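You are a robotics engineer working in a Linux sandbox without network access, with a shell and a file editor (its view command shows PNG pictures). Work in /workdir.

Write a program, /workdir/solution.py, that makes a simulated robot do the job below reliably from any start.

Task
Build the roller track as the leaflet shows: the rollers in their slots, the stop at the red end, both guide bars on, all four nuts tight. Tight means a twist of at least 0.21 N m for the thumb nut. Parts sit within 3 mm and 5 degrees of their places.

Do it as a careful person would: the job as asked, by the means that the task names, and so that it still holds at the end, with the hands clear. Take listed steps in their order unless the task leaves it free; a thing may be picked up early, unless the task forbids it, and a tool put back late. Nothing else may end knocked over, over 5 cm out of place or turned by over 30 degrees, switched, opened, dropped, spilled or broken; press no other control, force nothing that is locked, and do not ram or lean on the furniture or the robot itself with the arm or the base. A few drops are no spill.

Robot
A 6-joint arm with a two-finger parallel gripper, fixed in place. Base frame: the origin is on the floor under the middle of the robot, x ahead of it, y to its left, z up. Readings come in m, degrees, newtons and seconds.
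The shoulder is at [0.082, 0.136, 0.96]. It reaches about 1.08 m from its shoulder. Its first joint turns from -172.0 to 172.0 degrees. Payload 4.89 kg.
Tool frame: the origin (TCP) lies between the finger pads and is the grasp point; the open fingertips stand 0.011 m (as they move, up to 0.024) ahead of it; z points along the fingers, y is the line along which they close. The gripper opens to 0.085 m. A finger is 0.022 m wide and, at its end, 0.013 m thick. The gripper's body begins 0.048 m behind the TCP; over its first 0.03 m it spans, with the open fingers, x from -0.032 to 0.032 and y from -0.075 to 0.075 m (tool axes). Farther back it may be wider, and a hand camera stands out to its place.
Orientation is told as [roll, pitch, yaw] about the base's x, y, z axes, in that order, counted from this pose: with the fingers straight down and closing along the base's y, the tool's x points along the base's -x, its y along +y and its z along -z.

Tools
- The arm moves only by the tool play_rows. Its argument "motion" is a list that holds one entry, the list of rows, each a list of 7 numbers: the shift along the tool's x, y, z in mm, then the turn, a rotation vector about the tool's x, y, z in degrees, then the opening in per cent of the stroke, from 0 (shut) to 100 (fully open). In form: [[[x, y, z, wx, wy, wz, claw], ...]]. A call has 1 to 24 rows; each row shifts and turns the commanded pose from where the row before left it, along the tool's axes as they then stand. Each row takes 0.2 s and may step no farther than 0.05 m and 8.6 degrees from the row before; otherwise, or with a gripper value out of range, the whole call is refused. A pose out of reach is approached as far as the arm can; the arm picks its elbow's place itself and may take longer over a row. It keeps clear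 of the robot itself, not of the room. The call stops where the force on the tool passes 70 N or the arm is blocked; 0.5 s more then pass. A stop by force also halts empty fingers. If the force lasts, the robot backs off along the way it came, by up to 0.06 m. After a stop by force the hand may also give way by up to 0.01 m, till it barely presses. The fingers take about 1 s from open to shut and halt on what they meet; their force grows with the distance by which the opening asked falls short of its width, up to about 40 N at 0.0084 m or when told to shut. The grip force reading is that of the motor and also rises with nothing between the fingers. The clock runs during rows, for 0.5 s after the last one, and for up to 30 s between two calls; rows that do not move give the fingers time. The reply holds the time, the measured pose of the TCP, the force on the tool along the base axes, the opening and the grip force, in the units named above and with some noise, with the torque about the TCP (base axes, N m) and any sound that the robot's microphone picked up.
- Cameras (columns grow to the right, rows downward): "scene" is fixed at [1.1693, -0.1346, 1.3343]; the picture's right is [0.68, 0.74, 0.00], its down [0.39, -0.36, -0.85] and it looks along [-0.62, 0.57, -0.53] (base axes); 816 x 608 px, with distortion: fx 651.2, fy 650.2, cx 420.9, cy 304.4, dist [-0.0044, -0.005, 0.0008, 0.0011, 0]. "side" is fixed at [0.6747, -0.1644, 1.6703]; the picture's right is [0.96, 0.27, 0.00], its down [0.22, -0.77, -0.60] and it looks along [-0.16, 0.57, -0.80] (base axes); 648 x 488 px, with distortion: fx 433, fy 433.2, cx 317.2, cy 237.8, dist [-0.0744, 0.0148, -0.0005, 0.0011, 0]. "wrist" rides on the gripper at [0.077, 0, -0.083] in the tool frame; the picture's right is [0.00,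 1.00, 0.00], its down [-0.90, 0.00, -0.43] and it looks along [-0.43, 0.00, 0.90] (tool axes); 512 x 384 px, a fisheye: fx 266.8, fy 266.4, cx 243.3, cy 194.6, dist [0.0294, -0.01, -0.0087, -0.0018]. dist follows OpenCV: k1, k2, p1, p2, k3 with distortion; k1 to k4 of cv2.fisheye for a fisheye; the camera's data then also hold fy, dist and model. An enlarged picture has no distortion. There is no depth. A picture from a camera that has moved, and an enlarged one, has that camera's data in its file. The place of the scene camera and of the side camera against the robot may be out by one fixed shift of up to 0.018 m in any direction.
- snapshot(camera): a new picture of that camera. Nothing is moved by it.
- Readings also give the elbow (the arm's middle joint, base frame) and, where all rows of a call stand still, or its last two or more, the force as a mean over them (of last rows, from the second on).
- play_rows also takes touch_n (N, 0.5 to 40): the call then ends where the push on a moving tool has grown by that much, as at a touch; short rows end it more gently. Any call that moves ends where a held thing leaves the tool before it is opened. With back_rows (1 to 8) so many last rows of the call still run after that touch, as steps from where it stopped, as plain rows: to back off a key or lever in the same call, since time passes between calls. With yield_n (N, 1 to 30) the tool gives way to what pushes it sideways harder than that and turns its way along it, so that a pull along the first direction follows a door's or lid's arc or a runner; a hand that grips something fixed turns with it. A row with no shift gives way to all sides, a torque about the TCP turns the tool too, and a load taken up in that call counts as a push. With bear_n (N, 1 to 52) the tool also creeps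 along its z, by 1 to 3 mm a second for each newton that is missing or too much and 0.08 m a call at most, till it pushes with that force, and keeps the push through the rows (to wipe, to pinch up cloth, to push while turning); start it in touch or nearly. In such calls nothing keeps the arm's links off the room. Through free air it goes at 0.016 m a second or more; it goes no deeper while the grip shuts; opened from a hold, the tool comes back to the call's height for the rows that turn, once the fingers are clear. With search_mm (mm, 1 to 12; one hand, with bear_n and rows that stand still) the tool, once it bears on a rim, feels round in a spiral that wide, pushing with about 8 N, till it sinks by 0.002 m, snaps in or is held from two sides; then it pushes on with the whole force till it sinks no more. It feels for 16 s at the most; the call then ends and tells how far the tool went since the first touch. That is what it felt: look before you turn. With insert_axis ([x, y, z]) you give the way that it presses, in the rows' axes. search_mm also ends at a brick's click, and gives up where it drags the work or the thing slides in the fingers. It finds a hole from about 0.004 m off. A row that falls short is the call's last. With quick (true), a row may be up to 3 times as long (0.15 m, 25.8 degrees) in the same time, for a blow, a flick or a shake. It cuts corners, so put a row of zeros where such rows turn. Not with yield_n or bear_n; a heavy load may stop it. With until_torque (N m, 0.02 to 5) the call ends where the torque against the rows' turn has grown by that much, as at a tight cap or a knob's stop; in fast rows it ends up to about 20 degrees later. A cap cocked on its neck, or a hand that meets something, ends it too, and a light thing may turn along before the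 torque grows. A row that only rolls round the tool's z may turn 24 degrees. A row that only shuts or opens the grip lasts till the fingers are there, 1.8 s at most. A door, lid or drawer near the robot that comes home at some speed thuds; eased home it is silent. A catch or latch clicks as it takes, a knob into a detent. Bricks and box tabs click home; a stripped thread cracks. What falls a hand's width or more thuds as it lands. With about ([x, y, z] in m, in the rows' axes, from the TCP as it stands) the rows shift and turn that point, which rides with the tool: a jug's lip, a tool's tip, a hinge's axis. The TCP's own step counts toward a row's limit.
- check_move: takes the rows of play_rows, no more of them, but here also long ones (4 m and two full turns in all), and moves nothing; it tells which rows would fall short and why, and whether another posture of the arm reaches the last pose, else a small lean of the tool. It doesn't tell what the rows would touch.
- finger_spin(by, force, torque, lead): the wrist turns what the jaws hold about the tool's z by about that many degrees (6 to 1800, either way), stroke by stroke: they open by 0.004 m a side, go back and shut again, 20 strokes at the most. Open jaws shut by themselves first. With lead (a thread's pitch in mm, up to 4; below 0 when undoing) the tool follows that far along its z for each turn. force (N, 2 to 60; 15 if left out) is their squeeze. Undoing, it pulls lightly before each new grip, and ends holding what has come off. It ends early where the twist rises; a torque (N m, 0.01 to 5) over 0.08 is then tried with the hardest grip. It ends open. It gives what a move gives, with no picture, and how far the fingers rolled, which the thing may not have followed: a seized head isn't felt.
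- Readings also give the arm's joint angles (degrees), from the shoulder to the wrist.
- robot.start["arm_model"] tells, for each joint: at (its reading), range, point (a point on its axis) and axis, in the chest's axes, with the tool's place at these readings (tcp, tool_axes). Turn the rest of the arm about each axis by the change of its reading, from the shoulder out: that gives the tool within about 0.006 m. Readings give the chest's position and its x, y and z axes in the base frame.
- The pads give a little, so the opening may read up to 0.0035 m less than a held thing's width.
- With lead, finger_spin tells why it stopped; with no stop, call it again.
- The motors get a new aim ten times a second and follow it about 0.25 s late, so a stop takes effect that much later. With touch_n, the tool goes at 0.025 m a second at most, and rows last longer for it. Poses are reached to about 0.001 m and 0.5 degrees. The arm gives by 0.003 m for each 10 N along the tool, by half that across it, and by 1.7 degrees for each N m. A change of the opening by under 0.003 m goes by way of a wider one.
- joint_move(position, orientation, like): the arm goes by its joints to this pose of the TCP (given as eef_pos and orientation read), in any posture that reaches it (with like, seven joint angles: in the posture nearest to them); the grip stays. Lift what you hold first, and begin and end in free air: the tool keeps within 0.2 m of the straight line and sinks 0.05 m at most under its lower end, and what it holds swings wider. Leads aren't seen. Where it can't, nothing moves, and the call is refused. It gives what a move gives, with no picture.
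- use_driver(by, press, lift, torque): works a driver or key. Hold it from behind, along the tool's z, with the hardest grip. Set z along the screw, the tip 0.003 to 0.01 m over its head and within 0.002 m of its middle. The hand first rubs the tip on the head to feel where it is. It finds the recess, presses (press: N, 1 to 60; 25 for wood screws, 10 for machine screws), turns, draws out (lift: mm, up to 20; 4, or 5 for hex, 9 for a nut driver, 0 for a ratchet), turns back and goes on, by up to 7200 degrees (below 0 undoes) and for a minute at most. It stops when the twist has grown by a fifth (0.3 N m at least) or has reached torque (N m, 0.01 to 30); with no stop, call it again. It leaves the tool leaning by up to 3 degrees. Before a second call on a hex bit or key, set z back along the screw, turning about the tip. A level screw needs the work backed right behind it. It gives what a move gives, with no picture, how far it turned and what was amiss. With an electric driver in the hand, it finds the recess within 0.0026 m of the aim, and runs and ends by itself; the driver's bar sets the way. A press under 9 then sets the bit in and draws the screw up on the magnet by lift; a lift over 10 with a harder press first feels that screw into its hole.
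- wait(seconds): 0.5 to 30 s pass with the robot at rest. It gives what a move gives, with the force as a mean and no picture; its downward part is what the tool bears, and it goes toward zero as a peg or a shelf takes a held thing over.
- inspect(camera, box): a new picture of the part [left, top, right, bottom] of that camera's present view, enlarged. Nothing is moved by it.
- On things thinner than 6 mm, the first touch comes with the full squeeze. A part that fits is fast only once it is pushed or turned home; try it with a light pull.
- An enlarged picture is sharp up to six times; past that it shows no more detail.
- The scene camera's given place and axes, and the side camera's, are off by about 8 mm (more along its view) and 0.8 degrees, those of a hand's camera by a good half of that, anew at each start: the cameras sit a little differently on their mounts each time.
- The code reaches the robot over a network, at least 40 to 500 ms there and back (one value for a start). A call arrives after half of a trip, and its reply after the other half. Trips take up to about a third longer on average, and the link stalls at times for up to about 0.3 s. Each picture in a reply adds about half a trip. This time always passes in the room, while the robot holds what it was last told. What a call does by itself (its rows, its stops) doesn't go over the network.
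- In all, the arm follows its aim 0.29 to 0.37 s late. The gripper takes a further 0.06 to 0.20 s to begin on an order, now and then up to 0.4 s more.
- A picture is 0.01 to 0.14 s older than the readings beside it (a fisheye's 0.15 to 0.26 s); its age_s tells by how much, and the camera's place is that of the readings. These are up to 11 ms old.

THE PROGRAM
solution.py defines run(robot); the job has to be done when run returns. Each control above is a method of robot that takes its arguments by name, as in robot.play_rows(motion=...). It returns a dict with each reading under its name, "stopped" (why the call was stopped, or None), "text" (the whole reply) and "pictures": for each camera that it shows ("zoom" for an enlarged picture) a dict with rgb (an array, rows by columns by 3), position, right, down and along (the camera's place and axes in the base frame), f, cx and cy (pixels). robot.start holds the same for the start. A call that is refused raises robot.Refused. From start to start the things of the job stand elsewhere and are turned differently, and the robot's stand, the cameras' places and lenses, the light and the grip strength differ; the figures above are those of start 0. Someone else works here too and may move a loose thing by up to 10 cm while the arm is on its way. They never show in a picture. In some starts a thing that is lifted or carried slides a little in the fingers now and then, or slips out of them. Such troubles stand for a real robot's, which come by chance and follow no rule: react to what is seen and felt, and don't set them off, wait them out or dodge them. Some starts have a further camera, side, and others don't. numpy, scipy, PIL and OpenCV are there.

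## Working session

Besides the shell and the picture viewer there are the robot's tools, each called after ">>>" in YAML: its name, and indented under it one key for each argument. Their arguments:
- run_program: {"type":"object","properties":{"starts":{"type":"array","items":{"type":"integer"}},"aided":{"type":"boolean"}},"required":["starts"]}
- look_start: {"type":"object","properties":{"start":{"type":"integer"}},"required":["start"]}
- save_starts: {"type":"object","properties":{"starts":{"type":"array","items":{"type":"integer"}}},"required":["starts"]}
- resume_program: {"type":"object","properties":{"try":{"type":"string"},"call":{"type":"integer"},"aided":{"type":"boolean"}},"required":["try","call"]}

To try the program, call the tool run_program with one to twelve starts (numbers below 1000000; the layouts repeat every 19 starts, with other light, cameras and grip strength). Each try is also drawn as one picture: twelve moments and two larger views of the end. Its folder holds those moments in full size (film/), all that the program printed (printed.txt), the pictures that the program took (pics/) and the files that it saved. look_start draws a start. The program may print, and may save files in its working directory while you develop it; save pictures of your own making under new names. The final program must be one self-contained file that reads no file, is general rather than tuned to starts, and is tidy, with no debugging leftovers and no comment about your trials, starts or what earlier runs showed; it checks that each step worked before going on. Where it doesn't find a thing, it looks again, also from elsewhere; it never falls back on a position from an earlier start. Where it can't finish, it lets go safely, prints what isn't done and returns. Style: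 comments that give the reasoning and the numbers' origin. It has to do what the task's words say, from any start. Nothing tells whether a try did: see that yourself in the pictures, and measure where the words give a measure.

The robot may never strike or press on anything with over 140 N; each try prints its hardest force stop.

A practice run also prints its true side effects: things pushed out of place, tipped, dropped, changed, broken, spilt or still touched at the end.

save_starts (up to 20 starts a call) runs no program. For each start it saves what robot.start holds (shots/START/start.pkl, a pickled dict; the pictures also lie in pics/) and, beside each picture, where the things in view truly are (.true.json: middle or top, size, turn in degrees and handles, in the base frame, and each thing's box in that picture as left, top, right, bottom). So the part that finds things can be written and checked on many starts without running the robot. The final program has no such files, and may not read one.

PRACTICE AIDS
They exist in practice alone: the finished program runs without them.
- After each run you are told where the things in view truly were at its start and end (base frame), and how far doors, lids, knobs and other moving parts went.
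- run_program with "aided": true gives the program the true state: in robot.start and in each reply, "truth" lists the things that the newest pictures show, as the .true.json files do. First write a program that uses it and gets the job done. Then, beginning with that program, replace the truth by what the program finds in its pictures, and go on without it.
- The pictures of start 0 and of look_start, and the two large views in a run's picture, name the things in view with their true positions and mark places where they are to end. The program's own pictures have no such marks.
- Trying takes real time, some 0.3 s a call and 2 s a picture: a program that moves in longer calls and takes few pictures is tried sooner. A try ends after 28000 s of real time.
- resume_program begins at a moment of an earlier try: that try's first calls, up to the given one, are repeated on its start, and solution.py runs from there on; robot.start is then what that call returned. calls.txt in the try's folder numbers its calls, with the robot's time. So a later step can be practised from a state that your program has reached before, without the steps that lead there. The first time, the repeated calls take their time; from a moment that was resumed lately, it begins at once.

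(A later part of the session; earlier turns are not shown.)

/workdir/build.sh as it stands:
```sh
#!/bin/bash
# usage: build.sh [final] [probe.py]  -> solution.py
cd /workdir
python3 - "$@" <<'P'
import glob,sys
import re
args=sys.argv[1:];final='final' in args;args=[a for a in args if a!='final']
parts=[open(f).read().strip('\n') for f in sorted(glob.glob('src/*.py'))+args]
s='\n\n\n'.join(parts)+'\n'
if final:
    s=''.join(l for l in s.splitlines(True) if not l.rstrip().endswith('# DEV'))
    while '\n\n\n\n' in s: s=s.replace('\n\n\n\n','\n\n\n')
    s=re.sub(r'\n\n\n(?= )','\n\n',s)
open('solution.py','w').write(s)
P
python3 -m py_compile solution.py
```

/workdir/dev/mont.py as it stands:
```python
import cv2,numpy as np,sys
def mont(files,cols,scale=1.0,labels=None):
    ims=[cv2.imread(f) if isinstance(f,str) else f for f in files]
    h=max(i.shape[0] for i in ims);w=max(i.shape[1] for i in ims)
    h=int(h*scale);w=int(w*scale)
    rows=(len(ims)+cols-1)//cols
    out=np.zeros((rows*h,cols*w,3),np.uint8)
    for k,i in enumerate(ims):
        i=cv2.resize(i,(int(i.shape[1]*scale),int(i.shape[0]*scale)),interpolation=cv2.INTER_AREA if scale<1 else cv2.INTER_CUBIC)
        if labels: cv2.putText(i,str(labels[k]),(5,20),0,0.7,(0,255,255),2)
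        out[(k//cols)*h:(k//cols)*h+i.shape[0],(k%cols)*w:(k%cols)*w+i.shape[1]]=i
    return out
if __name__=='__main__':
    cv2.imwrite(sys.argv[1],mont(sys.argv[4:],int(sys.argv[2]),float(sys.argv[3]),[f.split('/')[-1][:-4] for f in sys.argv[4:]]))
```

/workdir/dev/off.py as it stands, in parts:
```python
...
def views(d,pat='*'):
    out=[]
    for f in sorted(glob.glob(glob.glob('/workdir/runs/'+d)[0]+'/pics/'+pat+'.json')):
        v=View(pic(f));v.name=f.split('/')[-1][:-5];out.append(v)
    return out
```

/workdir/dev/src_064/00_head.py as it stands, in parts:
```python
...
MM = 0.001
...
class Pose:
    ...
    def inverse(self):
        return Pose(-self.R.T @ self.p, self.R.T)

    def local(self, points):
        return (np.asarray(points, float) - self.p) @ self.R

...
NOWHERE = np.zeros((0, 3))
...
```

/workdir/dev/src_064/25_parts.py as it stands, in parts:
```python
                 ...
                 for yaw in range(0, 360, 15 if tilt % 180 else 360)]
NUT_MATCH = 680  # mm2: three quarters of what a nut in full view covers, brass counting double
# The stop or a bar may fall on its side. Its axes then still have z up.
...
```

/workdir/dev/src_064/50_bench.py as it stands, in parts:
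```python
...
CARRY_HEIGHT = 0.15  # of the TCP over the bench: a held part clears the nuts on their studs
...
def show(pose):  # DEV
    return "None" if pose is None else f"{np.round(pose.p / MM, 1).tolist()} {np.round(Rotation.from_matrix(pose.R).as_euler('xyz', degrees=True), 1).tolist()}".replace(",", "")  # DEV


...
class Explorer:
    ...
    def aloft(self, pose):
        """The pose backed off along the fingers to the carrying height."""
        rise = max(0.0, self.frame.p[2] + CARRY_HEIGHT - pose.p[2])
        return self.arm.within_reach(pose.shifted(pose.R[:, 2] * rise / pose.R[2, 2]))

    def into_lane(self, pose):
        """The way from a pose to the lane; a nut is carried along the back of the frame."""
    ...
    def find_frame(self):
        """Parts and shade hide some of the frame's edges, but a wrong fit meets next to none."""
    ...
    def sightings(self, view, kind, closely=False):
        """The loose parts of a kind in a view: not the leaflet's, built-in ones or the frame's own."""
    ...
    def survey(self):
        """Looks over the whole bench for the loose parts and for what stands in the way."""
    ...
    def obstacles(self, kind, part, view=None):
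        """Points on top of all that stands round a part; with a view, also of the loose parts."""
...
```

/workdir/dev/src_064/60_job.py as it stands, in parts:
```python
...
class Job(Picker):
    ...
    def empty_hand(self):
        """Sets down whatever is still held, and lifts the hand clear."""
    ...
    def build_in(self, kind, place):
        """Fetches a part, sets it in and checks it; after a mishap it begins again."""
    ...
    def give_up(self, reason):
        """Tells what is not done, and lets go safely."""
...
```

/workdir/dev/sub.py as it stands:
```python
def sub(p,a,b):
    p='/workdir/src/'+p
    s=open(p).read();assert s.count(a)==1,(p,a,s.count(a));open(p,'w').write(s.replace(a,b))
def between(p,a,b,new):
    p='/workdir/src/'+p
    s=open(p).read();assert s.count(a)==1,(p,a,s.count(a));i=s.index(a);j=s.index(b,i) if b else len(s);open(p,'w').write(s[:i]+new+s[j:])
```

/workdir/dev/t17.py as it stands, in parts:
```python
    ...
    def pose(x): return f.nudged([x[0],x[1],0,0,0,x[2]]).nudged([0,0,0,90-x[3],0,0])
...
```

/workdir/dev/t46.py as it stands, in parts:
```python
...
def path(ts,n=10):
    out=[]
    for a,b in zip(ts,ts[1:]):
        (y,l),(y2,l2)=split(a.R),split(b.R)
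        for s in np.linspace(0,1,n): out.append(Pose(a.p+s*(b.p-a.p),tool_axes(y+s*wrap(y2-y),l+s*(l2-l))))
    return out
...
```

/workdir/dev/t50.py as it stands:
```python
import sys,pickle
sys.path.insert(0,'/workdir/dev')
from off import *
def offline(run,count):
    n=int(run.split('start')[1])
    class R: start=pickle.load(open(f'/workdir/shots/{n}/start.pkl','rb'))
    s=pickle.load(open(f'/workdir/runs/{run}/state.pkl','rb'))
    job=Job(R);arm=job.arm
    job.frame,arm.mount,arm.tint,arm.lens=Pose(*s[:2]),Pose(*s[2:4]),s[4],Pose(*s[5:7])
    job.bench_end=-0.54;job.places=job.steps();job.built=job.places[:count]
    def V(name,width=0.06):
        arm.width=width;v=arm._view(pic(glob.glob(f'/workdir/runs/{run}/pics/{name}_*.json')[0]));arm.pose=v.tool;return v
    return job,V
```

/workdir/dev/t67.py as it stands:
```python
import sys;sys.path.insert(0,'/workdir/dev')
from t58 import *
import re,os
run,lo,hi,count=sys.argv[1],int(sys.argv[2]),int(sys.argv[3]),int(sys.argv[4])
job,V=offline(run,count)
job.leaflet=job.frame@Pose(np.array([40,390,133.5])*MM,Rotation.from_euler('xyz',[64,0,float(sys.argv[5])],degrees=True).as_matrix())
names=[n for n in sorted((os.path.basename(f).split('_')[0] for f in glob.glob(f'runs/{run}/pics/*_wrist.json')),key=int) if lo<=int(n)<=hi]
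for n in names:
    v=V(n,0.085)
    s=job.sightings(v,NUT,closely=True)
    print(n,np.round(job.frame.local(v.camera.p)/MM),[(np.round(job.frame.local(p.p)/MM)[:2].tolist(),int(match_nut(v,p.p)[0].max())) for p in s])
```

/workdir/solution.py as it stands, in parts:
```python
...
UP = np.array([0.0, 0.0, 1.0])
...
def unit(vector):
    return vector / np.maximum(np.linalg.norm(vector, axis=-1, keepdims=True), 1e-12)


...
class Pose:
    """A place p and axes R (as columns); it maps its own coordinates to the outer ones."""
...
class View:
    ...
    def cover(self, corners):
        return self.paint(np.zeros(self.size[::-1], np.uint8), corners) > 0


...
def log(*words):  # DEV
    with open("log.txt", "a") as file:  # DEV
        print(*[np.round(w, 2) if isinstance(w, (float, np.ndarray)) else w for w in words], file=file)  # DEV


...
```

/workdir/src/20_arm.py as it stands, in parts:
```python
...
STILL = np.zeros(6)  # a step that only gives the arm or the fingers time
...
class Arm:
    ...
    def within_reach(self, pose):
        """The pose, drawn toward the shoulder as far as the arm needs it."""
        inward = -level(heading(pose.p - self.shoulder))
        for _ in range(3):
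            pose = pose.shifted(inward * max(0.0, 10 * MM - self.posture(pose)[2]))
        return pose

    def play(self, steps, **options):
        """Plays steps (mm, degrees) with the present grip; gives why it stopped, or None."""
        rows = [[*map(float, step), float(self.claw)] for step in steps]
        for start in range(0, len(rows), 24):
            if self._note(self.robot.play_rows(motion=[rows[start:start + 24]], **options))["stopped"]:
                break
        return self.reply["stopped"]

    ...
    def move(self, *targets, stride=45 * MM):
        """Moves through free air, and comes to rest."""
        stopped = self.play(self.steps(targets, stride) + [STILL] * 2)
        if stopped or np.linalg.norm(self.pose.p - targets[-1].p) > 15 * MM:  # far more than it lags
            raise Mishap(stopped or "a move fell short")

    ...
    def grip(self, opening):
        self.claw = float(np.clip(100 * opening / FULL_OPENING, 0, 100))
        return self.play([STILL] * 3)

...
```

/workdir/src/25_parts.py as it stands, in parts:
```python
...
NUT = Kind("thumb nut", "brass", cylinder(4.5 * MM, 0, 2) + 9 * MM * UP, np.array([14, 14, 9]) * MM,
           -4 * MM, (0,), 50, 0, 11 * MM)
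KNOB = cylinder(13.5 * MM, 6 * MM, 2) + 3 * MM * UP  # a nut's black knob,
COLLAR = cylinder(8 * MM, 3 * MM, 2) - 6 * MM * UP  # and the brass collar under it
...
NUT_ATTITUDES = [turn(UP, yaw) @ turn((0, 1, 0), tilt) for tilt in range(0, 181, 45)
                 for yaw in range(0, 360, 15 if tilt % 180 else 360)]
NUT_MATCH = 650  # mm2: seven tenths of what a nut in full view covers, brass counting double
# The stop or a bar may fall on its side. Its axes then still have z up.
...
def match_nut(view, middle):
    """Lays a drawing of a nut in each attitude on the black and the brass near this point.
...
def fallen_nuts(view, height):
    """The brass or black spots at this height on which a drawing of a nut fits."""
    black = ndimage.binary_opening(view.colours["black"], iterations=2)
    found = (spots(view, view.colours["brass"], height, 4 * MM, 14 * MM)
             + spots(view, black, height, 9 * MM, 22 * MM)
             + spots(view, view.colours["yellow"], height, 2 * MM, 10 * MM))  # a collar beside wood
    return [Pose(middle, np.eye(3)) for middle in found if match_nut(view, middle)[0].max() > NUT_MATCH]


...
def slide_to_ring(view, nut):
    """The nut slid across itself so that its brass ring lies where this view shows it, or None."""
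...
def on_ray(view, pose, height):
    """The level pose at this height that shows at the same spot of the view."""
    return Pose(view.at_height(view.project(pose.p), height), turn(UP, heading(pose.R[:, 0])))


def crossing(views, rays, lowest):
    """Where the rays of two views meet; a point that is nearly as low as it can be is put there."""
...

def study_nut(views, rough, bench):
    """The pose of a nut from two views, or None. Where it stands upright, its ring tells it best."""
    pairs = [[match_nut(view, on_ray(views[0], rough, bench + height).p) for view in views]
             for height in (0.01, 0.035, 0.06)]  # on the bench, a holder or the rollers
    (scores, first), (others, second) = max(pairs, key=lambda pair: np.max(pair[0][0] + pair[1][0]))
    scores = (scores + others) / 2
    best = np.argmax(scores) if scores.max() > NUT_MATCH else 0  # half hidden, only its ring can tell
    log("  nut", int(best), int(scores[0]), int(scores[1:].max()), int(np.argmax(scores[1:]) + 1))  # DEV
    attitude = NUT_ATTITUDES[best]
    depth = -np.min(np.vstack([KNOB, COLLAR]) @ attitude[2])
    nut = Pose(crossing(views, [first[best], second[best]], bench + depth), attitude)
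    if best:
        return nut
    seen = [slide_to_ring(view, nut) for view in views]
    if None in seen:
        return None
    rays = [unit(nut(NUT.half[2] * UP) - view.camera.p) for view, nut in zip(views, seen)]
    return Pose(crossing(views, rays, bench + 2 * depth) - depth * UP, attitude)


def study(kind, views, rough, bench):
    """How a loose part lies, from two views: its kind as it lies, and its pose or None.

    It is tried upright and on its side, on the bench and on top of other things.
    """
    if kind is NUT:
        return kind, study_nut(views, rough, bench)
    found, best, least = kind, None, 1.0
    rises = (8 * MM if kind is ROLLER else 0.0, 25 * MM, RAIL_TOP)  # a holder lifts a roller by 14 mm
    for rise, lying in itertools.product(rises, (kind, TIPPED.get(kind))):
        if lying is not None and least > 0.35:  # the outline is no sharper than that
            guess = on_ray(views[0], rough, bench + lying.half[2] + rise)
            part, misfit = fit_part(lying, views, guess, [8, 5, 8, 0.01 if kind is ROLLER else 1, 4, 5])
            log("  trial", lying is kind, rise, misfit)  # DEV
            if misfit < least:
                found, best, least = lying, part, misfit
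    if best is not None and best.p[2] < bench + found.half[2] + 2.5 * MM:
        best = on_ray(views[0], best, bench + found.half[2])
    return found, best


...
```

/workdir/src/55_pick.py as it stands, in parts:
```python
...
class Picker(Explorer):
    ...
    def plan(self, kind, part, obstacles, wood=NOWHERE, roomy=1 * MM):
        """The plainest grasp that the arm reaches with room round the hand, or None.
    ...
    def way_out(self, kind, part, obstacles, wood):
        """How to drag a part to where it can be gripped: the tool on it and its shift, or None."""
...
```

```bash
cd /workdir && kill -- -$(cat /tmp/bash_jobs.1000/6284b2d4013e/pid); python3 - <<'E'
import sys;sys.path.insert(0,'dev')
from sub import *
sub('25_parts.py','''NUT_MATCH = 650  # mm2: seven tenths of what a nut in full view covers, brass counting double''',
'''NUT_MATCH = 680  # mm2: three quarters of what a nut in full view covers, brass counting double''')
sub('25_parts.py','''    return [Pose(middle, np.eye(3)) for middle in found if match_nut(view, middle)[0].max() > NUT_MATCH]
''','''    found = [middle for middle in found if np.linalg.norm((middle - view.camera.p)[:2]) < 0.35
             and np.sum(black & view.cover(middle + KNOB)) > 0.2 * view.cover(middle + KNOB).sum()]
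    return [Pose(middle, np.eye(3)) for middle in found if match_nut(view, middle)[0].max() > NUT_MATCH]
''')
between('25_parts.py','def study_nut(','def study(kind','''def study_nut(views, rough, bench):
    """The pose of a nut from two views, or None. Where it stands upright, its ring tells it best."""
    def resting(index):
        depth = -np.min(np.vstack([KNOB, COLLAR]) @ NUT_ATTITUDES[index][2])
        return Pose(crossing(views, [first[index], second[index]], bench + depth), NUT_ATTITUDES[index])

    pairs = [[match_nut(view, on_ray(views[0], rough, bench + height).p) for view in views]
             for height in (0.01, 0.035, 0.06)]  # on the bench, a holder or the rollers
    (scores, first), (others, second) = max(pairs, key=lambda pair: np.max(pair[0][0] + pair[1][0]))
    scores = (scores + others) / 2
    best, top = np.argmax(scores), NUT.half[2] * UP
    log("  nut", int(best), int(scores[0]), int(scores[1:].max()), int(np.argmax(scores[1:]) + 1))  # DEV
    if best == 0 or scores[best] < NUT_MATCH:  # half hidden, only its ring can tell that it stands
        seen = [slide_to_ring(view, resting(0)) for view in views]
        if None not in seen:
            rays = [unit(nut(top) - view.camera.p) for view, nut in zip(views, seen)]
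            return Pose(crossing(views, rays, bench + 2 * top[2]) - top, np.eye(3))
    return resting(best) if best and scores[best] > 0.9 * NUT_MATCH else None


''')
E
./build.sh; sed -n '/^def study_nut/,/^def squared/p' src/25_parts.py | head -30; python3 -c "
from solution import *
print(NUT_ATTITUDES[0])"; time timeout 250 python3 dev/t67.py 064_start310 1318 1334 14 -13 | grep -v '\[\]$'
```

```text
def study_nut(views, rough, bench):
    """The pose of a nut from two views, or None. Where it stands upright, its ring tells it best."""
    def resting(index):
        depth = -np.min(np.vstack([KNOB, COLLAR]) @ NUT_ATTITUDES[index][2])
        return Pose(crossing(views, [first[index], second[index]], bench + depth), NUT_ATTITUDES[index])

    pairs = [[match_nut(view, on_ray(views[0], rough, bench + height).p) for view in views]
             for height in (0.01, 0.035, 0.06)]  # on the bench, a holder or the rollers
    (scores, first), (others, second) = max(pairs, key=lambda pair: np.max(pair[0][0] + pair[1][0]))
    scores = (scores + others) / 2
    best, top = np.argmax(scores), NUT.half[2] * UP
    log("  nut", int(best), int(scores[0]), int(scores[1:].max()), int(np.argmax(scores[1:]) + 1))  # DEV
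    if best == 0 or scores[best] < NUT_MATCH:  # half hidden, only its ring can tell that it stands
        seen = [slide_to_ring(view, resting(0)) for view in views]
        if None not in seen:
            rays = [unit(nut(top) - view.camera.p) for view, nut in zip(views, seen)]
            return Pose(crossing(views, rays, bench + 2 * top[2]) - top, np.eye(3))
    return resting(best) if best and scores[best] > 0.9 * NUT_MATCH else None


def study(kind, views, rough, bench):
    """How a loose part lies, from two views: its kind as it lies, and its pose or None.

    It is tried upright and on its side, on the bench and on top of other things.
    """
    if kind is NUT:
        return kind, study_nut(views, rough, bench)
    found, best, least = kind, None, 1.0
    rises = (8 * MM if kind is ROLLER else 0.0, 25 * MM, RAIL_TOP)  # a holder lifts a roller by 14 mm
    for rise, lying in itertools.product(rises, (kind, TIPPED.get(kind))):
[[1. 0. 0.]
 [0. 1. 0.]
 [0. 0. 1.]]
1318 [  -2. -166.  363.] [([-72.0, -57.0], 731)]
1326 [ 215. -147.  261.] [([213.0, -79.0], 666)]
1330 [218. -76. 255.] [([224.0, -67.0], 700)]
bash: kill: (-9490) - No such process

real	0m38.121s
user	0m38.196s
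sys	0m0.113s
```

```bash
cd /workdir && Q=runs/064_start312/pics; python3 dev/mont.py view/a.png 3 1.0 $Q/1100_wrist.png $Q/1111_wrist.png $Q/1117_wrist.png
```

```text
(no output)
```

View /workdir/view/a.png

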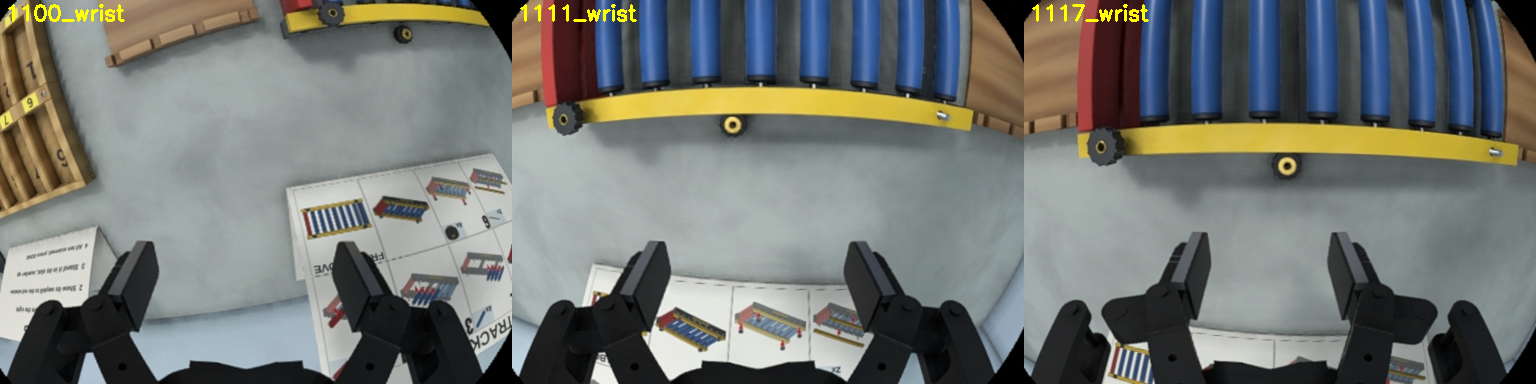

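```bash
cd /workdir && cat dev/p_resume.py dev/p_fuzz.py; cat > dev/t70.py <<'E'
import sys,time;sys.path.insert(0,'/workdir/dev')
from t58 import *
job,V=offline('064_start312',13)
v=V('1117');t=time.time();print(len(job.sightings(v,NUT,closely=True)),time.time()-t)
t=time.time();match_nut(v,job.frame([.024,.117,.009]));print(time.time()-t)
for i,y,z in ((73,116,9),(0,116,9),(46,116,13.5),(34,116,13.5),(40,112,13.5),(28,112,13.5),(10,116,12),(16,116,12),(22,116,12)):
    part=Pose(job.frame([.024,y*MM,z*MM]),NUT_ATTITUDES[i])
    ob=job.obstacles(NUT,part);g=job.plan(NUT,part,ob)
    t=time.time()
    w=None if g else job.way_out(NUT,part,ob,NOWHERE)
    print(i,np.round(part.R[:,2]@job.frame.R,1),g and (show(job.frame.inverse()@g.tool),g.opening,round(g.cost,1)),w and w[1]@job.frame.R,round(time.time()-t,1))
E
timeout 300 python3 dev/t70.py; ls runs | grep -E "^05[01]"; grep -h "BUILT guide" runs/050_start21[3-6]/log.txt; cat runs/050_start21[3-6]/printed.txt
```

```text
def resumed(robot, run, count, claw=100.0):
    import pickle
    s = pickle.load(open(f"/workdir/runs/{run}/state.pkl", "rb"))
    import os
    n = int(run.split('start')[1])
    first = pickle.load(open(f"/workdir/shots/{n if os.path.exists(f'/workdir/shots/{n}') else n % 19}/start.pkl", "rb"))
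    class Wrapped:
        start = first
        def __getattr__(self, name): return getattr(robot, name)
    job = Job(Wrapped())
    arm = job.arm
    arm._note(robot.start); arm.claw = claw
    job.frame, arm.mount, arm.tint, arm.lens = Pose(*s[:2]), Pose(*s[2:4]), s[4], Pose(*s[5:7])
    arm.rim = View(robot.snapshot(camera="wrist")["pictures"]["wrist"])
    job.bench_end = -0.54
    places = job.steps()
    job.built = places[:count]
    job.places = places
    pickle.dump(s, open("state.pkl", "wb"))
    return job


def true_near(job, name, point, radius=0.05):
    reply = job.robot.snapshot(camera="wrist")
    return [(np.round(job.frame.local(t["centre"]) / MM).tolist(), t["yaw"], t["tilt"]) for t in reply.get("truth", [])
            if t["name"] == name and np.linalg.norm(np.array(t["centre"]) - point) < radius]
import random


class Fuzz(Job):
    """Practice only: lets parts fall on the way, to exercise the recovery."""
    chance, nuts = 0.6, True

    def __init__(self, robot):
        super().__init__(robot)
        self.rng = random.Random(int(robot.start["eef_pos"][0] * 1e6) + SEED)
        self.falls = {}

    def tighten(self, place):
        pass

    def look_over(self):
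        pass

    def seat(self, place):
        key, arm, kind = self.key, self.arm, self.load.kind
        if self.falls.get(key, 0) < FALLS[kind.name]:
            self.falls[key] = self.falls.get(key, 0) + 1
            aside = -unit(place.p - self.frame.p) * [1, 1, 0] * (0.06 if kind in (STOP, BAR) else 0.0)
            target = self.tool_for(place).shifted(aside + (0.03 if kind is NUT else 0.06) * UP)
            start, end = self.aloft(arm.pose), self.aloft(target)
            steps = arm.steps([start, *self.into_lane(start), *self.into_lane(end)[::-1], end, target], 45 * MM)
            cut = self.rng.randint(1, 3) if self.rng.random() < 0.25 else self.rng.randint(1, len(steps))
            cut = min(cut, len(steps), 20)
            wide = float(100 * (2 * kind.half[1] + 8 * MM) / FULL_OPENING)
            rows = [[*map(float, s), 0.0] for s in steps[:cut - 1]] + [[*map(float, s), wide] for s in (steps + [STILL] * 3)[cut - 1:cut + 2]]
            arm._note(self.robot.play_rows(motion=[rows]))
            arm.claw = wide
            arm.play([STILL] * 5)
            self.load = None
            log("FALL", kind.name, cut, len(steps), show(self.frame.inverse() @ arm.pose), arm.reply["time_s"])
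            raise Mishap("let fall")
        return super().seat(place)

    def candidates(self, kind, place):
        self.looks = 0
        for rough in super().candidates(kind, place):
            if self.looks > 1:
                return
            yield rough

    def survey(self):
        self.looks = getattr(self, "looks", 0) + 1
        super().survey()

    def build(self):
        self.find_frame()
        self.survey()
        for self.key, step in enumerate(self.steps()):
            try:
                self.build_in(*step)
            except Failure as e:
                log("FAILED", e)
                self.empty_hand()
                if step[0] is not NUT:
                    continue
                break
        self.survey()


def run(robot):
    job = Fuzz(robot)
    import builtins
    builtins.print, say = (lambda *a, **k: say(*a, **k) if "file" in k or "Not fin" in a[0] else None), builtins.print
    try:
        job.build()
    except Exception as reason:
        import traceback
        log(traceback.format_exc())
        job.give_up(reason)


SEED = 2
FALLS = {"roller": 0, "end stop": 2, "guide bar": 2, "thumb nut": 2}
1 2.035210371017456
0.4739561080932617
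73 [ 0.  0. -1.] ('[24.0 130.5 27.2] [-180.0 -35.0 -90.0]', np.float64(0.04), np.float64(71.2)) None 0.0
0 [0. 0. 1.] ('[24.0 121.8 27.4] [-180.0 -20.0 -90.0]', np.float64(0.04), np.float64(4.0)) None 0.0
46 [ 1. -0.  0.] None [0.    0.063 0.   ] 34.5
34 [-1.  0.  0.] None [0.    0.063 0.   ] 46.5
40 [-0. -1.  0.] ('[24.0 114.9 33.5] [-180.0 -15.0 -90.0]', np.float64(0.04), np.float64(35.0)) None 0.0
28 [0. 1. 0.] ('[24.0 128.6 25.4] [-180.0 -50.0 -90.0]', np.float64(0.04), np.float64(18.9)) None 0.0
10 [-0.7  0.   0.7] None [0.    0.063 0.   ] 18.5
16 [-0.  -0.7  0.7] ('[24.0 117.9 34.3] [-180.0 -10.0 -90.0]', np.float64(0.04), np.float64(9.2)) None 0.0
22 [ 0.7 -0.   0.7] None [0.    0.063 0.   ] 19.0
050_start213
050_start214
050_start215
050_start216
050_start217
050_start218
050_start219
050_start220
051_start221
051_start222
051_start223
051_start224
051_start225
051_start226
051_start227
051_start228
051_start229
051_start230
BUILT guide bar 685.1
BUILT guide bar 776.5
BUILT guide bar 583.8
BUILT guide bar 659.0
BUILT guide bar 648.5
BUILT guide bar 726.7
BUILT guide bar 545.6
BUILT guide bar 630.4
Beginning again with the roller: stopped in row 6: the held thing left the tool; the commanded pose is now the measured one
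Beginning again with the thumb nut: it has slid, and its ring does not tell which way
Beginning again with the thumb nut: it has slid, and its ring does not tell which way
Beginning again with the roller: stopped in row 11: the held thing left the tool; the commanded pose is now the measured one
Beginning again with the thumb nut: stopped in row 10: the held thing left the tool; the commanded pose is now the measured one
```

```bash
cd /workdir && cat > dev/p_lane.py <<'E'
import random, time


class Lane(Job):
    """Practice only: lets a nut fall beside the back rail, to exercise the recovery."""

    def build(self):
        began, arm = time.time(), self.arm
        rng = random.Random(int(self.robot.start["eef_pos"][0] * 1e6))
        self.find_frame()
        self.survey()
        steps = self.steps()
        self.build_in(*steps[10])
        place = steps[11][1]
        for fall in range(5):
            if time.time() - began > 720:
                break
            try:
                self.fetch(NUT, place)
                log("GOT", fall, arm.reply["time_s"], time.time() - began)
                spot = Pose(self.frame([rng.uniform(-0.14, 0.14), rng.uniform(0.119, 0.126), CARRY_HEIGHT]), arm.pose.R)
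                arm.move(self.aloft(arm.pose), *self.into_lane(self.aloft(arm.pose)), arm.within_reach(spot))
                arm.grip(36 * MM)
                self.load = None
                log("FALL", show(self.frame.inverse() @ arm.pose))
            except Mishap as e:
                log("MISHAP", e)
            self.empty_hand()
            arm.play([STILL] * 8)
            log("TRUE", [(np.round(self.frame.local(t["centre"]) / MM).tolist(), t["tilt"]) for t in self.robot.snapshot(camera="wrist").get("truth", []) if t["name"] == "thumb nut"])
            self.survey()
        self.fetch(NUT, place)
        log("GOT last", arm.reply["time_s"], time.time() - began)
        self.empty_hand()

    def sightings(self, view, kind, closely=False):
        found = super().sightings(view, kind, closely)
        if kind is NUT and self.built and hasattr(self, "others"):
            found = [p for p in found if all(np.linalg.norm((on_ray(view, p, o.p[2]).p - o.p)[:2]) > 0.02 for o in self.others)]
        return found

    def fetch(self, kind, place):
        super().fetch(kind, place)
        if kind is NUT and not hasattr(self, "others"):
            self.others = list(self.loose[NUT])


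def run(robot):
    job = Lane(robot)
    try:
        job.build()
    except Exception as reason:
        import traceback
        log(traceback.format_exc())
        job.give_up(reason)
E
./build.sh dev/p_lane.py
```

```text
(no output)
```

>>> run_program:
  starts: [315,312,310,313]
  aided: true

```text
start 315: the program ran to its end; ended at 1014 s after 505 calls; force stops 0; side effects: none; picture: runs/066_start315/film.png
truly, at the start (base frame, m): track roller middle [0.031, 0.817, 0.752], turned -68.0 degrees; track roller middle [0.028, 0.661, 0.766], turned -48.0 degrees; track roller middle [0.066, 0.62, 0.766], turned -48.0 degrees; track roller middle [0.104, 0.579, 0.766], turned -48.0 degrees; track roller middle [0.457, 0.183, 0.766], turned -44.0 degrees; track roller middle [0.498, 0.144, 0.766], turned -44.0 degrees; track roller middle [0.538, 0.105, 0.766], turned -44.0 degrees; track roller middle [0.675, 0.132, 0.752], turned 161.0 degrees; end stop middle [0.258, 0.832, 0.761], turned -80.0 degrees; guide bar middle [0.416, 0.586, 0.748], turned -45.0 degrees; guide bar middle [0.35, 0.576, 0.748], turned -46.0 degrees; thumb nut middle [0.551, 0.334, 0.749], turned -152.0 degrees; thumb nut middle [0.509, 0.31, 0.749], turned -44.0 degrees; thumb nut middle [0.65, 0.26, 0.749], turned 85.0 degrees; thumb nut middle [0.736, 0.313, 0.749], turned 140.0 degrees; roller holder middle [0.047, 0.641, 0.755], turned -48.0 degrees
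truly, at the end (base frame, m): track roller middle [0.031, 0.817, 0.752], turned -68.0 degrees; track roller middle [0.028, 0.661, 0.766], turned -48.0 degrees; track roller middle [0.066, 0.62, 0.766], turned -48.0 degrees; track roller middle [0.104, 0.579, 0.766], turned -48.0 degrees; track roller middle [0.457, 0.183, 0.766], turned -44.0 degrees; track roller middle [0.498, 0.144, 0.766], turned -44.0 degrees; track roller middle [0.538, 0.105, 0.766], turned -44.0 degrees; track roller middle [0.675, 0.132, 0.752], turned 161.0 degrees; end stop middle [0.258, 0.832, 0.761], turned -80.0 degrees; guide bar middle [0.342, 0.471, 0.793], turned -45.0 degrees; guide bar middle [0.35, 0.576, 0.748], turned -46.0 degrees; thumb nut middle [0.551, 0.334, 0.749], turned -152.0 degrees; thumb nut middle [0.397, 0.63, 0.749], turned 30.0 degrees; thumb nut middle [0.65, 0.26, 0.749], turned 85.0 degrees; thumb nut middle [0.736, 0.313, 0.749], turned 140.0 degrees; leaflet middle [0.628, 0.659, 0.873], turned -45.0 degrees
solution.py:1530: UserWarning: Gimbal lock detected. Setting third angle to zero since it is not possible to uniquely determine all angles.
  located = self.locate(kind, rough)
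solution.py:1538: UserWarning: Gimbal lock detected. Setting third angle to zero since it is not possible to uniquely determine all angles.
  if grasp is None or not self.pick(lying, rough, view, grasp, wood):

start 312: the program ran to its end; ended at 846 s after 309 calls; force stops 0; side effects: none; picture: runs/066_start312/film.png
truly, at the start (base frame, m): track roller middle [0.088, 0.68, 0.766], turned -48.0 degrees; track roller middle [0.126, 0.638, 0.766], turned -48.0 degrees; track roller middle [0.163, 0.597, 0.766], turned -48.0 degrees; track roller middle [0.301, 0.484, 0.757], turned 5.0 degrees; track roller middle [0.538, 0.183, 0.766], turned -46.0 degrees; track roller middle [0.577, 0.143, 0.766], turned -46.0 degrees; track roller middle [0.616, 0.103, 0.766], turned -46.0 degrees; track roller middle [0.713, 0.055, 0.752], turned -57.0 degrees; end stop middle [0.393, 0.775, 0.761], turned -47.0 degrees; guide bar middle [0.521, 0.552, 0.748], turned -50.0 degrees; guide bar middle [0.461, 0.517, 0.748], turned -47.0 degrees; thumb nut middle [0.698, 0.26, 0.749], turned 135.0 degrees; thumb nut middle [0.759, 0.358, 0.749], turned 126.0 degrees; thumb nut middle [0.651, 0.335, 0.749], turned -112.0 degrees; thumb nut middle [0.84, 0.236, 0.749], turned 42.0 degrees; roller holder middle [0.597, 0.123, 0.755], turned -46.0 degrees
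truly, at the end (base frame, m): track roller middle [0.088, 0.68, 0.766], turned -48.0 degrees; track roller middle [0.126, 0.638, 0.766], turned -48.0 degrees; track roller middle [0.163, 0.597, 0.766], turned -48.0 degrees; track roller middle [0.301, 0.484, 0.757], turned 5.0 degrees; track roller middle [0.538, 0.183, 0.766], turned -46.0 degrees; track roller middle [0.577, 0.143, 0.766], turned -46.0 degrees; track roller middle [0.616, 0.103, 0.766], turned -46.0 degrees; track roller middle [0.713, 0.055, 0.752], turned -57.0 degrees; end stop middle [0.393, 0.775, 0.761], turned -47.0 degrees; guide bar middle [0.449, 0.435, 0.793], turned -45.0 degrees; guide bar middle [0.461, 0.518, 0.748], turned -46.0 degrees; thumb nut middle [0.698, 0.26, 0.749], turned 135.0 degrees; thumb nut middle [0.759, 0.358, 0.749], turned 126.0 degrees; thumb nut middle [0.479, 0.469, 0.754], turned -58.0 degrees; thumb nut middle [0.84, 0.236, 0.749], turned 42.0 degrees; arrivals notice middle [1.154, 0.122, 0.834], turned -45.0 degrees
Not finished: no loose thumb nut was found that could be picked up. Still to be built in: roller, roller, roller, roller, roller, roller, roller, roller, end stop, guide bar, thumb nut, thumb nut, thumb nut, thumb nut.

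start 310: the program ran to its end; ended at 894 s after 421 calls; force stops 0; side effects: none; picture: runs/066_start310/film.png
truly, at the start (base frame, m): track roller middle [0.059, 0.68, 0.766], turned -33.0 degrees; track roller middle [0.106, 0.649, 0.766], turned -33.0 degrees; track roller middle [0.153, 0.618, 0.766], turned -33.0 degrees; track roller middle [0.258, 0.552, 0.752], turned -47.0 degrees; track roller middle [0.547, 0.191, 0.766], turned -41.0 degrees; track roller middle [0.589, 0.154, 0.766], turned -41.0 degrees; track roller middle [0.631, 0.117, 0.766], turned -41.0 degrees; track roller middle [0.759, 0.063, 0.752], turned 125.0 degrees; end stop middle [0.291, 0.75, 0.761], turned 36.0 degrees; guide bar middle [0.567, 0.492, 0.748], turned -42.0 degrees; guide bar middle [0.498, 0.455, 0.748], turned -48.0 degrees; thumb nut middle [0.664, 0.274, 0.749], turned -139.0 degrees; thumb nut middle [0.75, 0.229, 0.749], turned -130.0 degrees; thumb nut middle [0.795, 0.278, 0.749], turned -94.0 degrees; thumb nut middle [0.744, 0.326, 0.749], turned -151.0 degrees; roller holder middle [0.61, 0.135, 0.755], turned -41.0 degrees
truly, at the end (base frame, m): track roller middle [0.059, 0.68, 0.766], turned -33.0 degrees; track roller middle [0.106, 0.649, 0.766], turned -33.0 degrees; track roller middle [0.153, 0.618, 0.766], turned -33.0 degrees; track roller middle [0.258, 0.552, 0.752], turned -47.0 degrees; track roller middle [0.55, 0.192, 0.766], turned -42.0 degrees; track roller middle [0.59, 0.154, 0.766], turned -42.0 degrees; track roller middle [0.632, 0.117, 0.766], turned -42.0 degrees; track roller middle [0.759, 0.063, 0.752], turned 125.0 degrees; end stop middle [0.291, 0.75, 0.761], turned 36.0 degrees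; guide bar middle [0.45, 0.435, 0.793], turned -45.0 degrees; guide bar middle [0.498, 0.455, 0.748], turned -48.0 degrees; thumb nut middle [0.66, 0.374, 0.749], turned -30.0 degrees; thumb nut middle [0.75, 0.229, 0.749], turned -130.0 degrees; thumb nut middle [0.795, 0.278, 0.749], turned -94.0 degrees; thumb nut middle [0.744, 0.326, 0.749], turned -151.0 degrees; leaflet middle [0.643, 0.622, 0.873], turned -43.0 degrees
solution.py:1530: UserWarning: Gimbal lock detected. Setting third angle to zero since it is not possible to uniquely determine all angles.
  located = self.locate(kind, rough)
solution.py:1538: UserWarning: Gimbal lock detected. Setting third angle to zero since it is not possible to uniquely determine all angles.
  if grasp is None or not self.pick(lying, rough, view, grasp, wood):

start 313: the program ran to its end; ended at 963 s after 461 calls; force stops 0; side effects: none; picture: runs/066_start313/film.png
truly, at the start (base frame, m): track roller middle [0.219, 0.758, 0.766], turned -40.0 degrees; track roller middle [0.262, 0.722, 0.766], turned -40.0 degrees; track roller middle [0.305, 0.686, 0.766], turned -40.0 degrees; track roller middle [0.348, 0.65, 0.766], turned -40.0 degrees; track roller middle [0.702, 0.274, 0.766], turned -52.0 degrees; track roller middle [0.736, 0.229, 0.766], turned -52.0 degrees; track roller middle [0.77, 0.185, 0.766], turned -52.0 degrees; track roller middle [0.805, 0.141, 0.766], turned -52.0 degrees; end stop middle [0.446, 0.87, 0.761], turned 16.0 degrees; guide bar middle [0.651, 0.644, 0.748], turned -50.0 degrees; guide bar middle [0.629, 0.566, 0.748], turned -47.0 degrees; thumb nut middle [0.842, 0.425, 0.749], turned -112.0 degrees; thumb nut middle [0.897, 0.267, 0.749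], turned -56.0 degrees; thumb nut middle [0.791, 0.397, 0.749], turned -42.0 degrees; thumb nut middle [0.931, 0.447, 0.749], turned -36.0 degrees; roller holder middle [0.283, 0.704, 0.755], turned -40.0 degrees
truly, at the end (base frame, m): track roller middle [0.219, 0.758, 0.766], turned -40.0 degrees; track roller middle [0.262, 0.722, 0.766], turned -40.0 degrees; track roller middle [0.305, 0.686, 0.766], turned -40.0 degrees; track roller middle [0.348, 0.65, 0.766], turned -40.0 degrees; track roller middle [0.702, 0.274, 0.766], turned -52.0 degrees; track roller middle [0.736, 0.229, 0.766], turned -52.0 degrees; track roller middle [0.77, 0.185, 0.766], turned -52.0 degrees; track roller middle [0.805, 0.141, 0.766], turned -52.0 degrees; end stop middle [0.446, 0.87, 0.761], turned 16.0 degrees; guide bar middle [0.59, 0.506, 0.793], turned -45.0 degrees; guide bar middle [0.63, 0.566, 0.748], turned -47.0 degrees; thumb nut middle [0.842, 0.425, 0.749], turned -112.0 degrees; thumb nut middle [0.897, 0.267, 0.749], turned -56.0 degrees; thumb nut middle [0.603, 0.707, 0.749], turned -60.0 degrees; thumb nut middle [0.931, 0.447, 0.749], turned -36.0 degrees; leaflet middle [0.833, 0.733, 0.873], turned -48.0 degrees
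solution.py:1530: UserWarning: Gimbal lock detected. Setting third angle to zero since it is not possible to uniquely determine all angles.
  located = self.locate(kind, rough)
solution.py:1538: UserWarning: Gimbal lock detected. Setting third angle to zero since it is not possible to uniquely determine all angles.
  if grasp is None or not self.pick(lying, rough, view, grasp, wood):
```

```bash
cd /workdir; for s in 315 312 310 313; do echo == $s; grep -E "^(GOT|FALL|TRUE|MISHAP|NOWAY|FAILED|BUMP|drag|empty|STUCK|locate thumb)" runs/066_start$s/log.txt | cut -c1-150 | sed 's/locate thumb nut True//'; done | cut -c1-130 | head -150
```

```text
== 315
 [231.4 93.5 9.0] [0.0 0.0 45.0] [231.3 93.5 9.0] [0.0 0.0 45.0]
GOT 0 179.8 192.13
MISHAP stopped in row 1: the held thing left the tool; the commanded pose is now the measured one
TRUE [([244.0, 141.0, 9.0], 0), ([230.0, 95.0, 9.0], 0), ([366.0, 159.0, 9.0], 0), ([389.0, 257.0, 9.0], 0)]
 [230.4 94.9 9.0] [0.0 0.0 45.0] [230.4 95.0 9.0] [0.0 0.0 45.0]
GOT 1 250.1 264.0
FALL [17.9 119.4 147.5] [179.9 0.2 -0.0]
TRUE [([244.0, 141.0, 9.0], 0), ([19.0, 123.0, 9.0], 180), ([366.0, 159.0, 9.0], 0), ([389.0, 257.0, 9.0], 0)]
 [19.5 123.2 9.0] [0.0 0.0 45.0] [19.5 124.0 9.0] [-180.0 0.0 -135.0]
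 [31.5 230.7 9.0] [0.0 0.0 45.0] [19.3 231.2 13.5] [-180.0 90.0 0.0]
 [-8.7 227.1 9.0] [0.0 0.0 45.0] [-8.8 226.9 9.0] [0.0 0.0 45.0]
GOT 2 475.4 469.48
FALL [36.2 126.2 149.0] [179.8 -0.1 -179.8]
TRUE [([244.0, 141.0, 9.0], 0), ([-116.0, 317.0, 9.0], 180), ([366.0, 159.0, 9.0], 0), ([389.0, 257.0, 9.0], 0)]
 [-115.6 319.2 9.0] [0.0 0.0 45.0] [-116.0 316.5 9.0] [-180.0 0.0 -135.0]
 [-103.7 240.4 9.0] [0.0 0.0 45.0] [-115.8 241.1 13.5] [-180.0 90.0 0.0]
 [-144.2 242.0 9.0] [0.0 0.0 45.0] [-144.3 242.2 9.0] [0.0 0.0 45.0]
GOT 3 789.0 839.36
MISHAP stopped in row 8: the held thing left the tool; the commanded pose is now the measured one
TRUE [([244.0, 141.0, 9.0], 0), ([-41.0, 300.0, 9.0], 180), ([366.0, 159.0, 9.0], 0), ([389.0, 257.0, 9.0], 0)]
 [-41.2 301.9 9.0] [0.0 0.0 45.0] [-42.0 300.4 9.0] [-180.0 0.0 -135.0]
 [-29.4 239.6 9.0] [0.0 0.0 45.0] [-41.1 240.7 13.5] [-180.0 90.0 0.0]
 [-67.9 243.1 9.0] [0.0 0.0 45.0] [-68.4 242.9 9.0] [0.0 0.0 45.0]
GOT last 995.9 1019.51
== 312
 [213.8 162.5 9.0] [0.0 0.0 45.0] [213.8 162.6 9.0] [0.0 0.0 45.0]
GOT 0 198.5 202.17
FALL [-95.2 120.3 149.9] [-179.9 0.1 15.0]
TRUE [([299.0, 143.0, 9.0], 0), ([273.0, 255.0, 9.0], 0), ([-114.0, 131.0, 14.0], 90), ([417.0, 226.0, 9.0], 0)]
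 [-117.8 126.7 9.0] [0.0 0.0 45.0] [-115.5 124.2 9.0] [0.0 0.0 45.0]
GOT 1 284.4 282.27
FALL [118.8 123.0 148.6] [180.0 -10.3 -89.7]
TRUE [([299.0, 143.0, 9.0], 0), ([273.0, 255.0, 9.0], 0), ([-3.0, 136.0, 14.0], 90), ([417.0, 226.0, 9.0], 0)]
FAILED no loose thumb nut was found that could be picked up
== 310
 [266.5 128.3 9.0] [0.0 0.0 45.0] [266.4 128.1 9.0] [0.0 0.0 45.0]
GOT 0 178.2 191.35
FALL [131.1 122.3 148.9] [-179.9 0.0 -120.2]
TRUE [([-212.0, 189.0, 9.0], 180), ([359.0, 158.0, 9.0], 0), ([356.0, 225.0, 9.0], 0), ([286.0, 223.0, 9.0], 0)]
 [222.3 79.2 9.0] [0.0 0.0 45.0] [217.8 79.4 15.9] [180.0 45.0 -15.0]
drag [26.87 26.87  0.  ] [26.69 26.86 -5.38] [ 0.2 -0.9  0.3] [217.8 79.4 56.1] [-180.0 0.0 -135.0]
 [-211.6 190.6 9.0] [0.0 0.0 45.0] [-212.3 188.3 9.0] [-180.0 0.0 -135.0]
 [-355.6 135.2 9.0] [0.0 0.0 45.0] [-356.9 147.5 13.5] [-90.0 90.0 0.0]
 [-357.1 152.9 9.0] [0.0 0.0 45.0] [-357.0 152.8 9.0] [0.0 0.0 45.0]
GOT 1 531.1 584.8
FALL [41.8 123.2 151.6] [-180.0 -0.3 90.3]
TRUE [([-194.0, 248.0, 14.0], 90), ([359.0, 158.0, 9.0], 0), ([356.0, 225.0, 9.0], 0), ([286.0, 223.0, 9.0], 0)]
 [-199.0 241.6 9.0] [0.0 0.0 45.0] [-194.5 246.9 13.5] [120.0 90.0 0.0]
 [-356.2 148.8 9.0] [0.0 0.0 45.0] [-356.2 148.6 9.0] [0.0 0.0 45.0]
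GOT 2 693.9 796.15
FALL [-49.0 124.3 150.2] [180.0 -0.3 89.9]
TRUE [([-43.0, 248.0, 14.0], 90), ([359.0, 158.0, 9.0], 0), ([356.0, 225.0, 9.0], 0), ([286.0, 223.0, 9.0], 0)]
 [-39.0 240.3 9.0] [0.0 0.0 45.0] [-43.7 246.4 13.5] [60.0 90.0 0.0]
 [196.9 196.5 9.0] [0.0 0.0 45.0] [196.8 196.4 9.0] [0.0 0.0 45.0]
GOT last 876.7 976.54
== 313
 [218.4 155.4 9.0] [0.0 0.0 45.0] [218.6 155.5 9.0] [0.0 0.0 45.0]
GOT 0 192.9 194.67
FALL [130.2 122.8 150.3] [180.0 0.2 14.9]
TRUE [([236.0, 211.0, 9.0], 0), ([386.0, 138.0, 9.0], 0), ([106.0, 125.0, 9.0], 0), ([283.0, 289.0, 9.0], 0)]
 [106.6 125.1 9.0] [0.0 0.0 45.0] [106.8 124.9 9.0] [0.0 0.0 45.0]
GOT 1 270.2 270.39
FALL [-28.0 121.0 149.7] [180.0 -15.0 -89.7]
TRUE [([236.0, 211.0, 9.0], 0), ([386.0, 138.0, 9.0], 0), ([-27.0, 123.0, 9.0], 0), ([283.0, 289.0, 9.0], 0)]
 [-27.3 122.6 9.0] [0.0 0.0 45.0] [-27.0 122.6 9.0] [0.0 0.0 45.0]
GOT 2 348.2 340.03
FALL [-64.9 118.1 151.5] [-179.9 -20.1 -90.2]
TRUE [([236.0, 211.0, 9.0], 0), ([386.0, 138.0, 9.0], 0), ([-113.0, 206.0, 9.0], 180), ([283.0, 289.0, 9.0], 0)]
 [-113.3 208.7 9.0] [0.0 0.0 45.0] [-114.7 206.5 9.0] [-180.0 0.0 -135.0]
 [-131.1 224.9 9.0] [0.0 0.0 45.0] [-134.0 225.6 9.0] [-180.0 0.0 -135.0]
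 [-147.8 229.3 9.0] [0.0 0.0 45.0] [-160.5 229.0 13.5] [180.0 90.0 0.0]
 [-186.2 226.5 9.0] [0.0 0.0 45.0] [-186.4 226.3 9.0] [0.0 0.0 45.0]
GOT 3 636.2 623.9
FALL [-8.2 121.8 147.4] [179.9 0.1 -179.9]
TRUE [([236.0, 211.0, 9.0], 0), ([386.0, 138.0, 9.0], 0), ([-51.0, 127.0, 14.0], 90), ([283.0, 289.0, 9.0], 0)]
 [-49.7 121.0 9.0] [0.0 0.0 45.0] [-51.8 127.3 13.5] [-105.0 90.0 0.0]
 [-54.0 212.8 9.0] [0.0 0.0 45.0] [-54.0 212.7 9.0] [0.0 0.0 45.0]
GOT 4 797.3 800.35
FALL [-100.6 121.2 146.5] [180.0 0.0 -179.8]
TRUE [([236.0, 211.0, 9.0], 0), ([386.0, 138.0, 9.0], 0), ([-136.0, 283.0, 12.0], 45), ([283.0, 289.0, 9.0], 0)]
 [-133.2 277.8 9.0] [0.0 0.0 45.0] [-137.9 281.3 12.0] [-0.0 45.0 -45.0]
 [-133.6 254.0 9.0] [0.0 0.0 45.0] [-133.6 254.1 9.0] [0.0 0.0 45.0]
GOT last 936.1 915.45
```

```bash
cd /workdir && grep -B2 -A3 "222.3 79.2" runs/066_start310/log.txt | cut -c1-160; echo; grep -A14 "^FALL \[-95" runs/066_start312/log.txt | cut -c1-160; ls runs/066_start312/pics | grep png | sort -n | tail -78 | tr '\n' ' '
```

```text
ring 0.26 0.61
ring 0.28 0.6
locate thumb nut True [222.3 79.2 9.0] [0.0 0.0 45.0] [217.8 79.4 15.9] [180.0 45.0 -15.0]
  at [ 0.34  0.72 -2.72] True
drag [26.87 26.87  0.  ] [26.69 26.86 -5.38] [ 0.2 -0.9  0.3] [217.8 79.4 56.1] [-180.0 0.0 -135.0]
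  nut 73 606 1098 73

FALL [-95.2 120.3 149.9] [-179.9 0.1 15.0]
TRUE [([299.0, 143.0, 9.0], 0), ([273.0, 255.0, 9.0], 0), ([-114.0, 131.0, 14.0], 90), ([417.0, 226.0, 9.0], 0)]
survey [8, 1, 1, 1] end -0.54 [40.8 387.6 133.5] [64.0 0.0 -4.2]
  nut 9 660 669 9
ring 0.46 0.87
ring 0.34 0.8
locate thumb nut True [-117.8 126.7 9.0] [0.0 0.0 45.0] [-115.5 124.2 9.0] [0.0 0.0 45.0]
ring 0.52 0.82
near [-115.6 123.5 9.0] [0.0 0.0 45.0] grasp [1.9 1.9 18.1] [-180.0 -10.0 -135.0] 40.0
take: miss [-0.28  0.42  1.99] [ 0.4 -0.2 -0.1] None
lifted [-0.5 -0.0 18.1] [-172.7 6.9 -134.3] 27.2 43.4 [ 0.1  -0.34 -0.26]
GOT 1 284.4 282.27
FALL [118.8 123.0 148.6] [180.0 -10.3 -89.7]
TRUE [([299.0, 143.0, 9.0], 0), ([273.0, 255.0, 9.0], 0), ([-3.0, 136.0, 14.0], 90), ([417.0, 226.0, 9.0], 0)]
survey [8, 1, 1, 0] end -0.54 [40.4 387.4 133.5] [64.0 0.0 -4.2]
072_wrist.png 076_zoom.png 095_zoom.png 107_zoom.png 112_wrist.png 114_wrist.png 118_zoom.png 142_wrist.png 147_wrist.png 149_wrist.png 152_wrist.png 154_wrist.png 156_wrist.png 159_wrist.png 163_wrist.png 165_wrist.png 169_zoom.png 191_wrist.png 195_wrist.png 198_wrist.png 200_wrist.png 202_wrist.png 204_wrist.png 207_wrist.png 209_wrist.png 211_wrist.png 213_wrist.png 216_wrist.png 218_wrist.png 220_wrist.png 222_wrist.png 225_wrist.png 229_wrist.png 232_wrist.png 236_wrist.png 239_wrist.png 243_wrist.png 248_wrist.png 250_wrist.png 253_wrist.png 255_wrist.png 257_wrist.png 260_wrist.png 263_wrist.png 265_wrist.png 269_wrist.png 272_wrist.png 275_wrist.png 278_wrist.png 281_wrist.png 283_wrist.png 285_wrist.png 288_wrist.png 290_wrist.png 292_wrist.png 294_wrist.png 296_wrist.png 298_wrist.png 300_wrist.png 305_wrist.png 307_wrist.png 311_wrist.png 313_wrist.png 318_wrist.png 322_wrist.png 325_wrist.png 327_wrist.png 329_wrist.png 331_wrist.png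 334_wrist.png 337_wrist.png 339_wrist.png 342_wrist.png 346_wrist.png 349_wrist.png 351_wrist.png 354_wrist.png 357_wrist.png 
```

```bash
cd /workdir && grep -B4 "222.3 79.2" runs/066_start310/log.txt | head -2; Q=runs/066_start312/pics; python3 dev/mont.py view/a.png 3 1.0 $Q/163_wrist.png $Q/165_wrist.png $Q/169_zoom.png $Q/222_wrist.png $Q/225_wrist.png $Q/229_wrist.png
```

```text
survey [8, 2, 1, 0] end -0.55 [7.2 329.2 133.5] [64.0 0.0 2.0]
  nut 57 339 629 57
```

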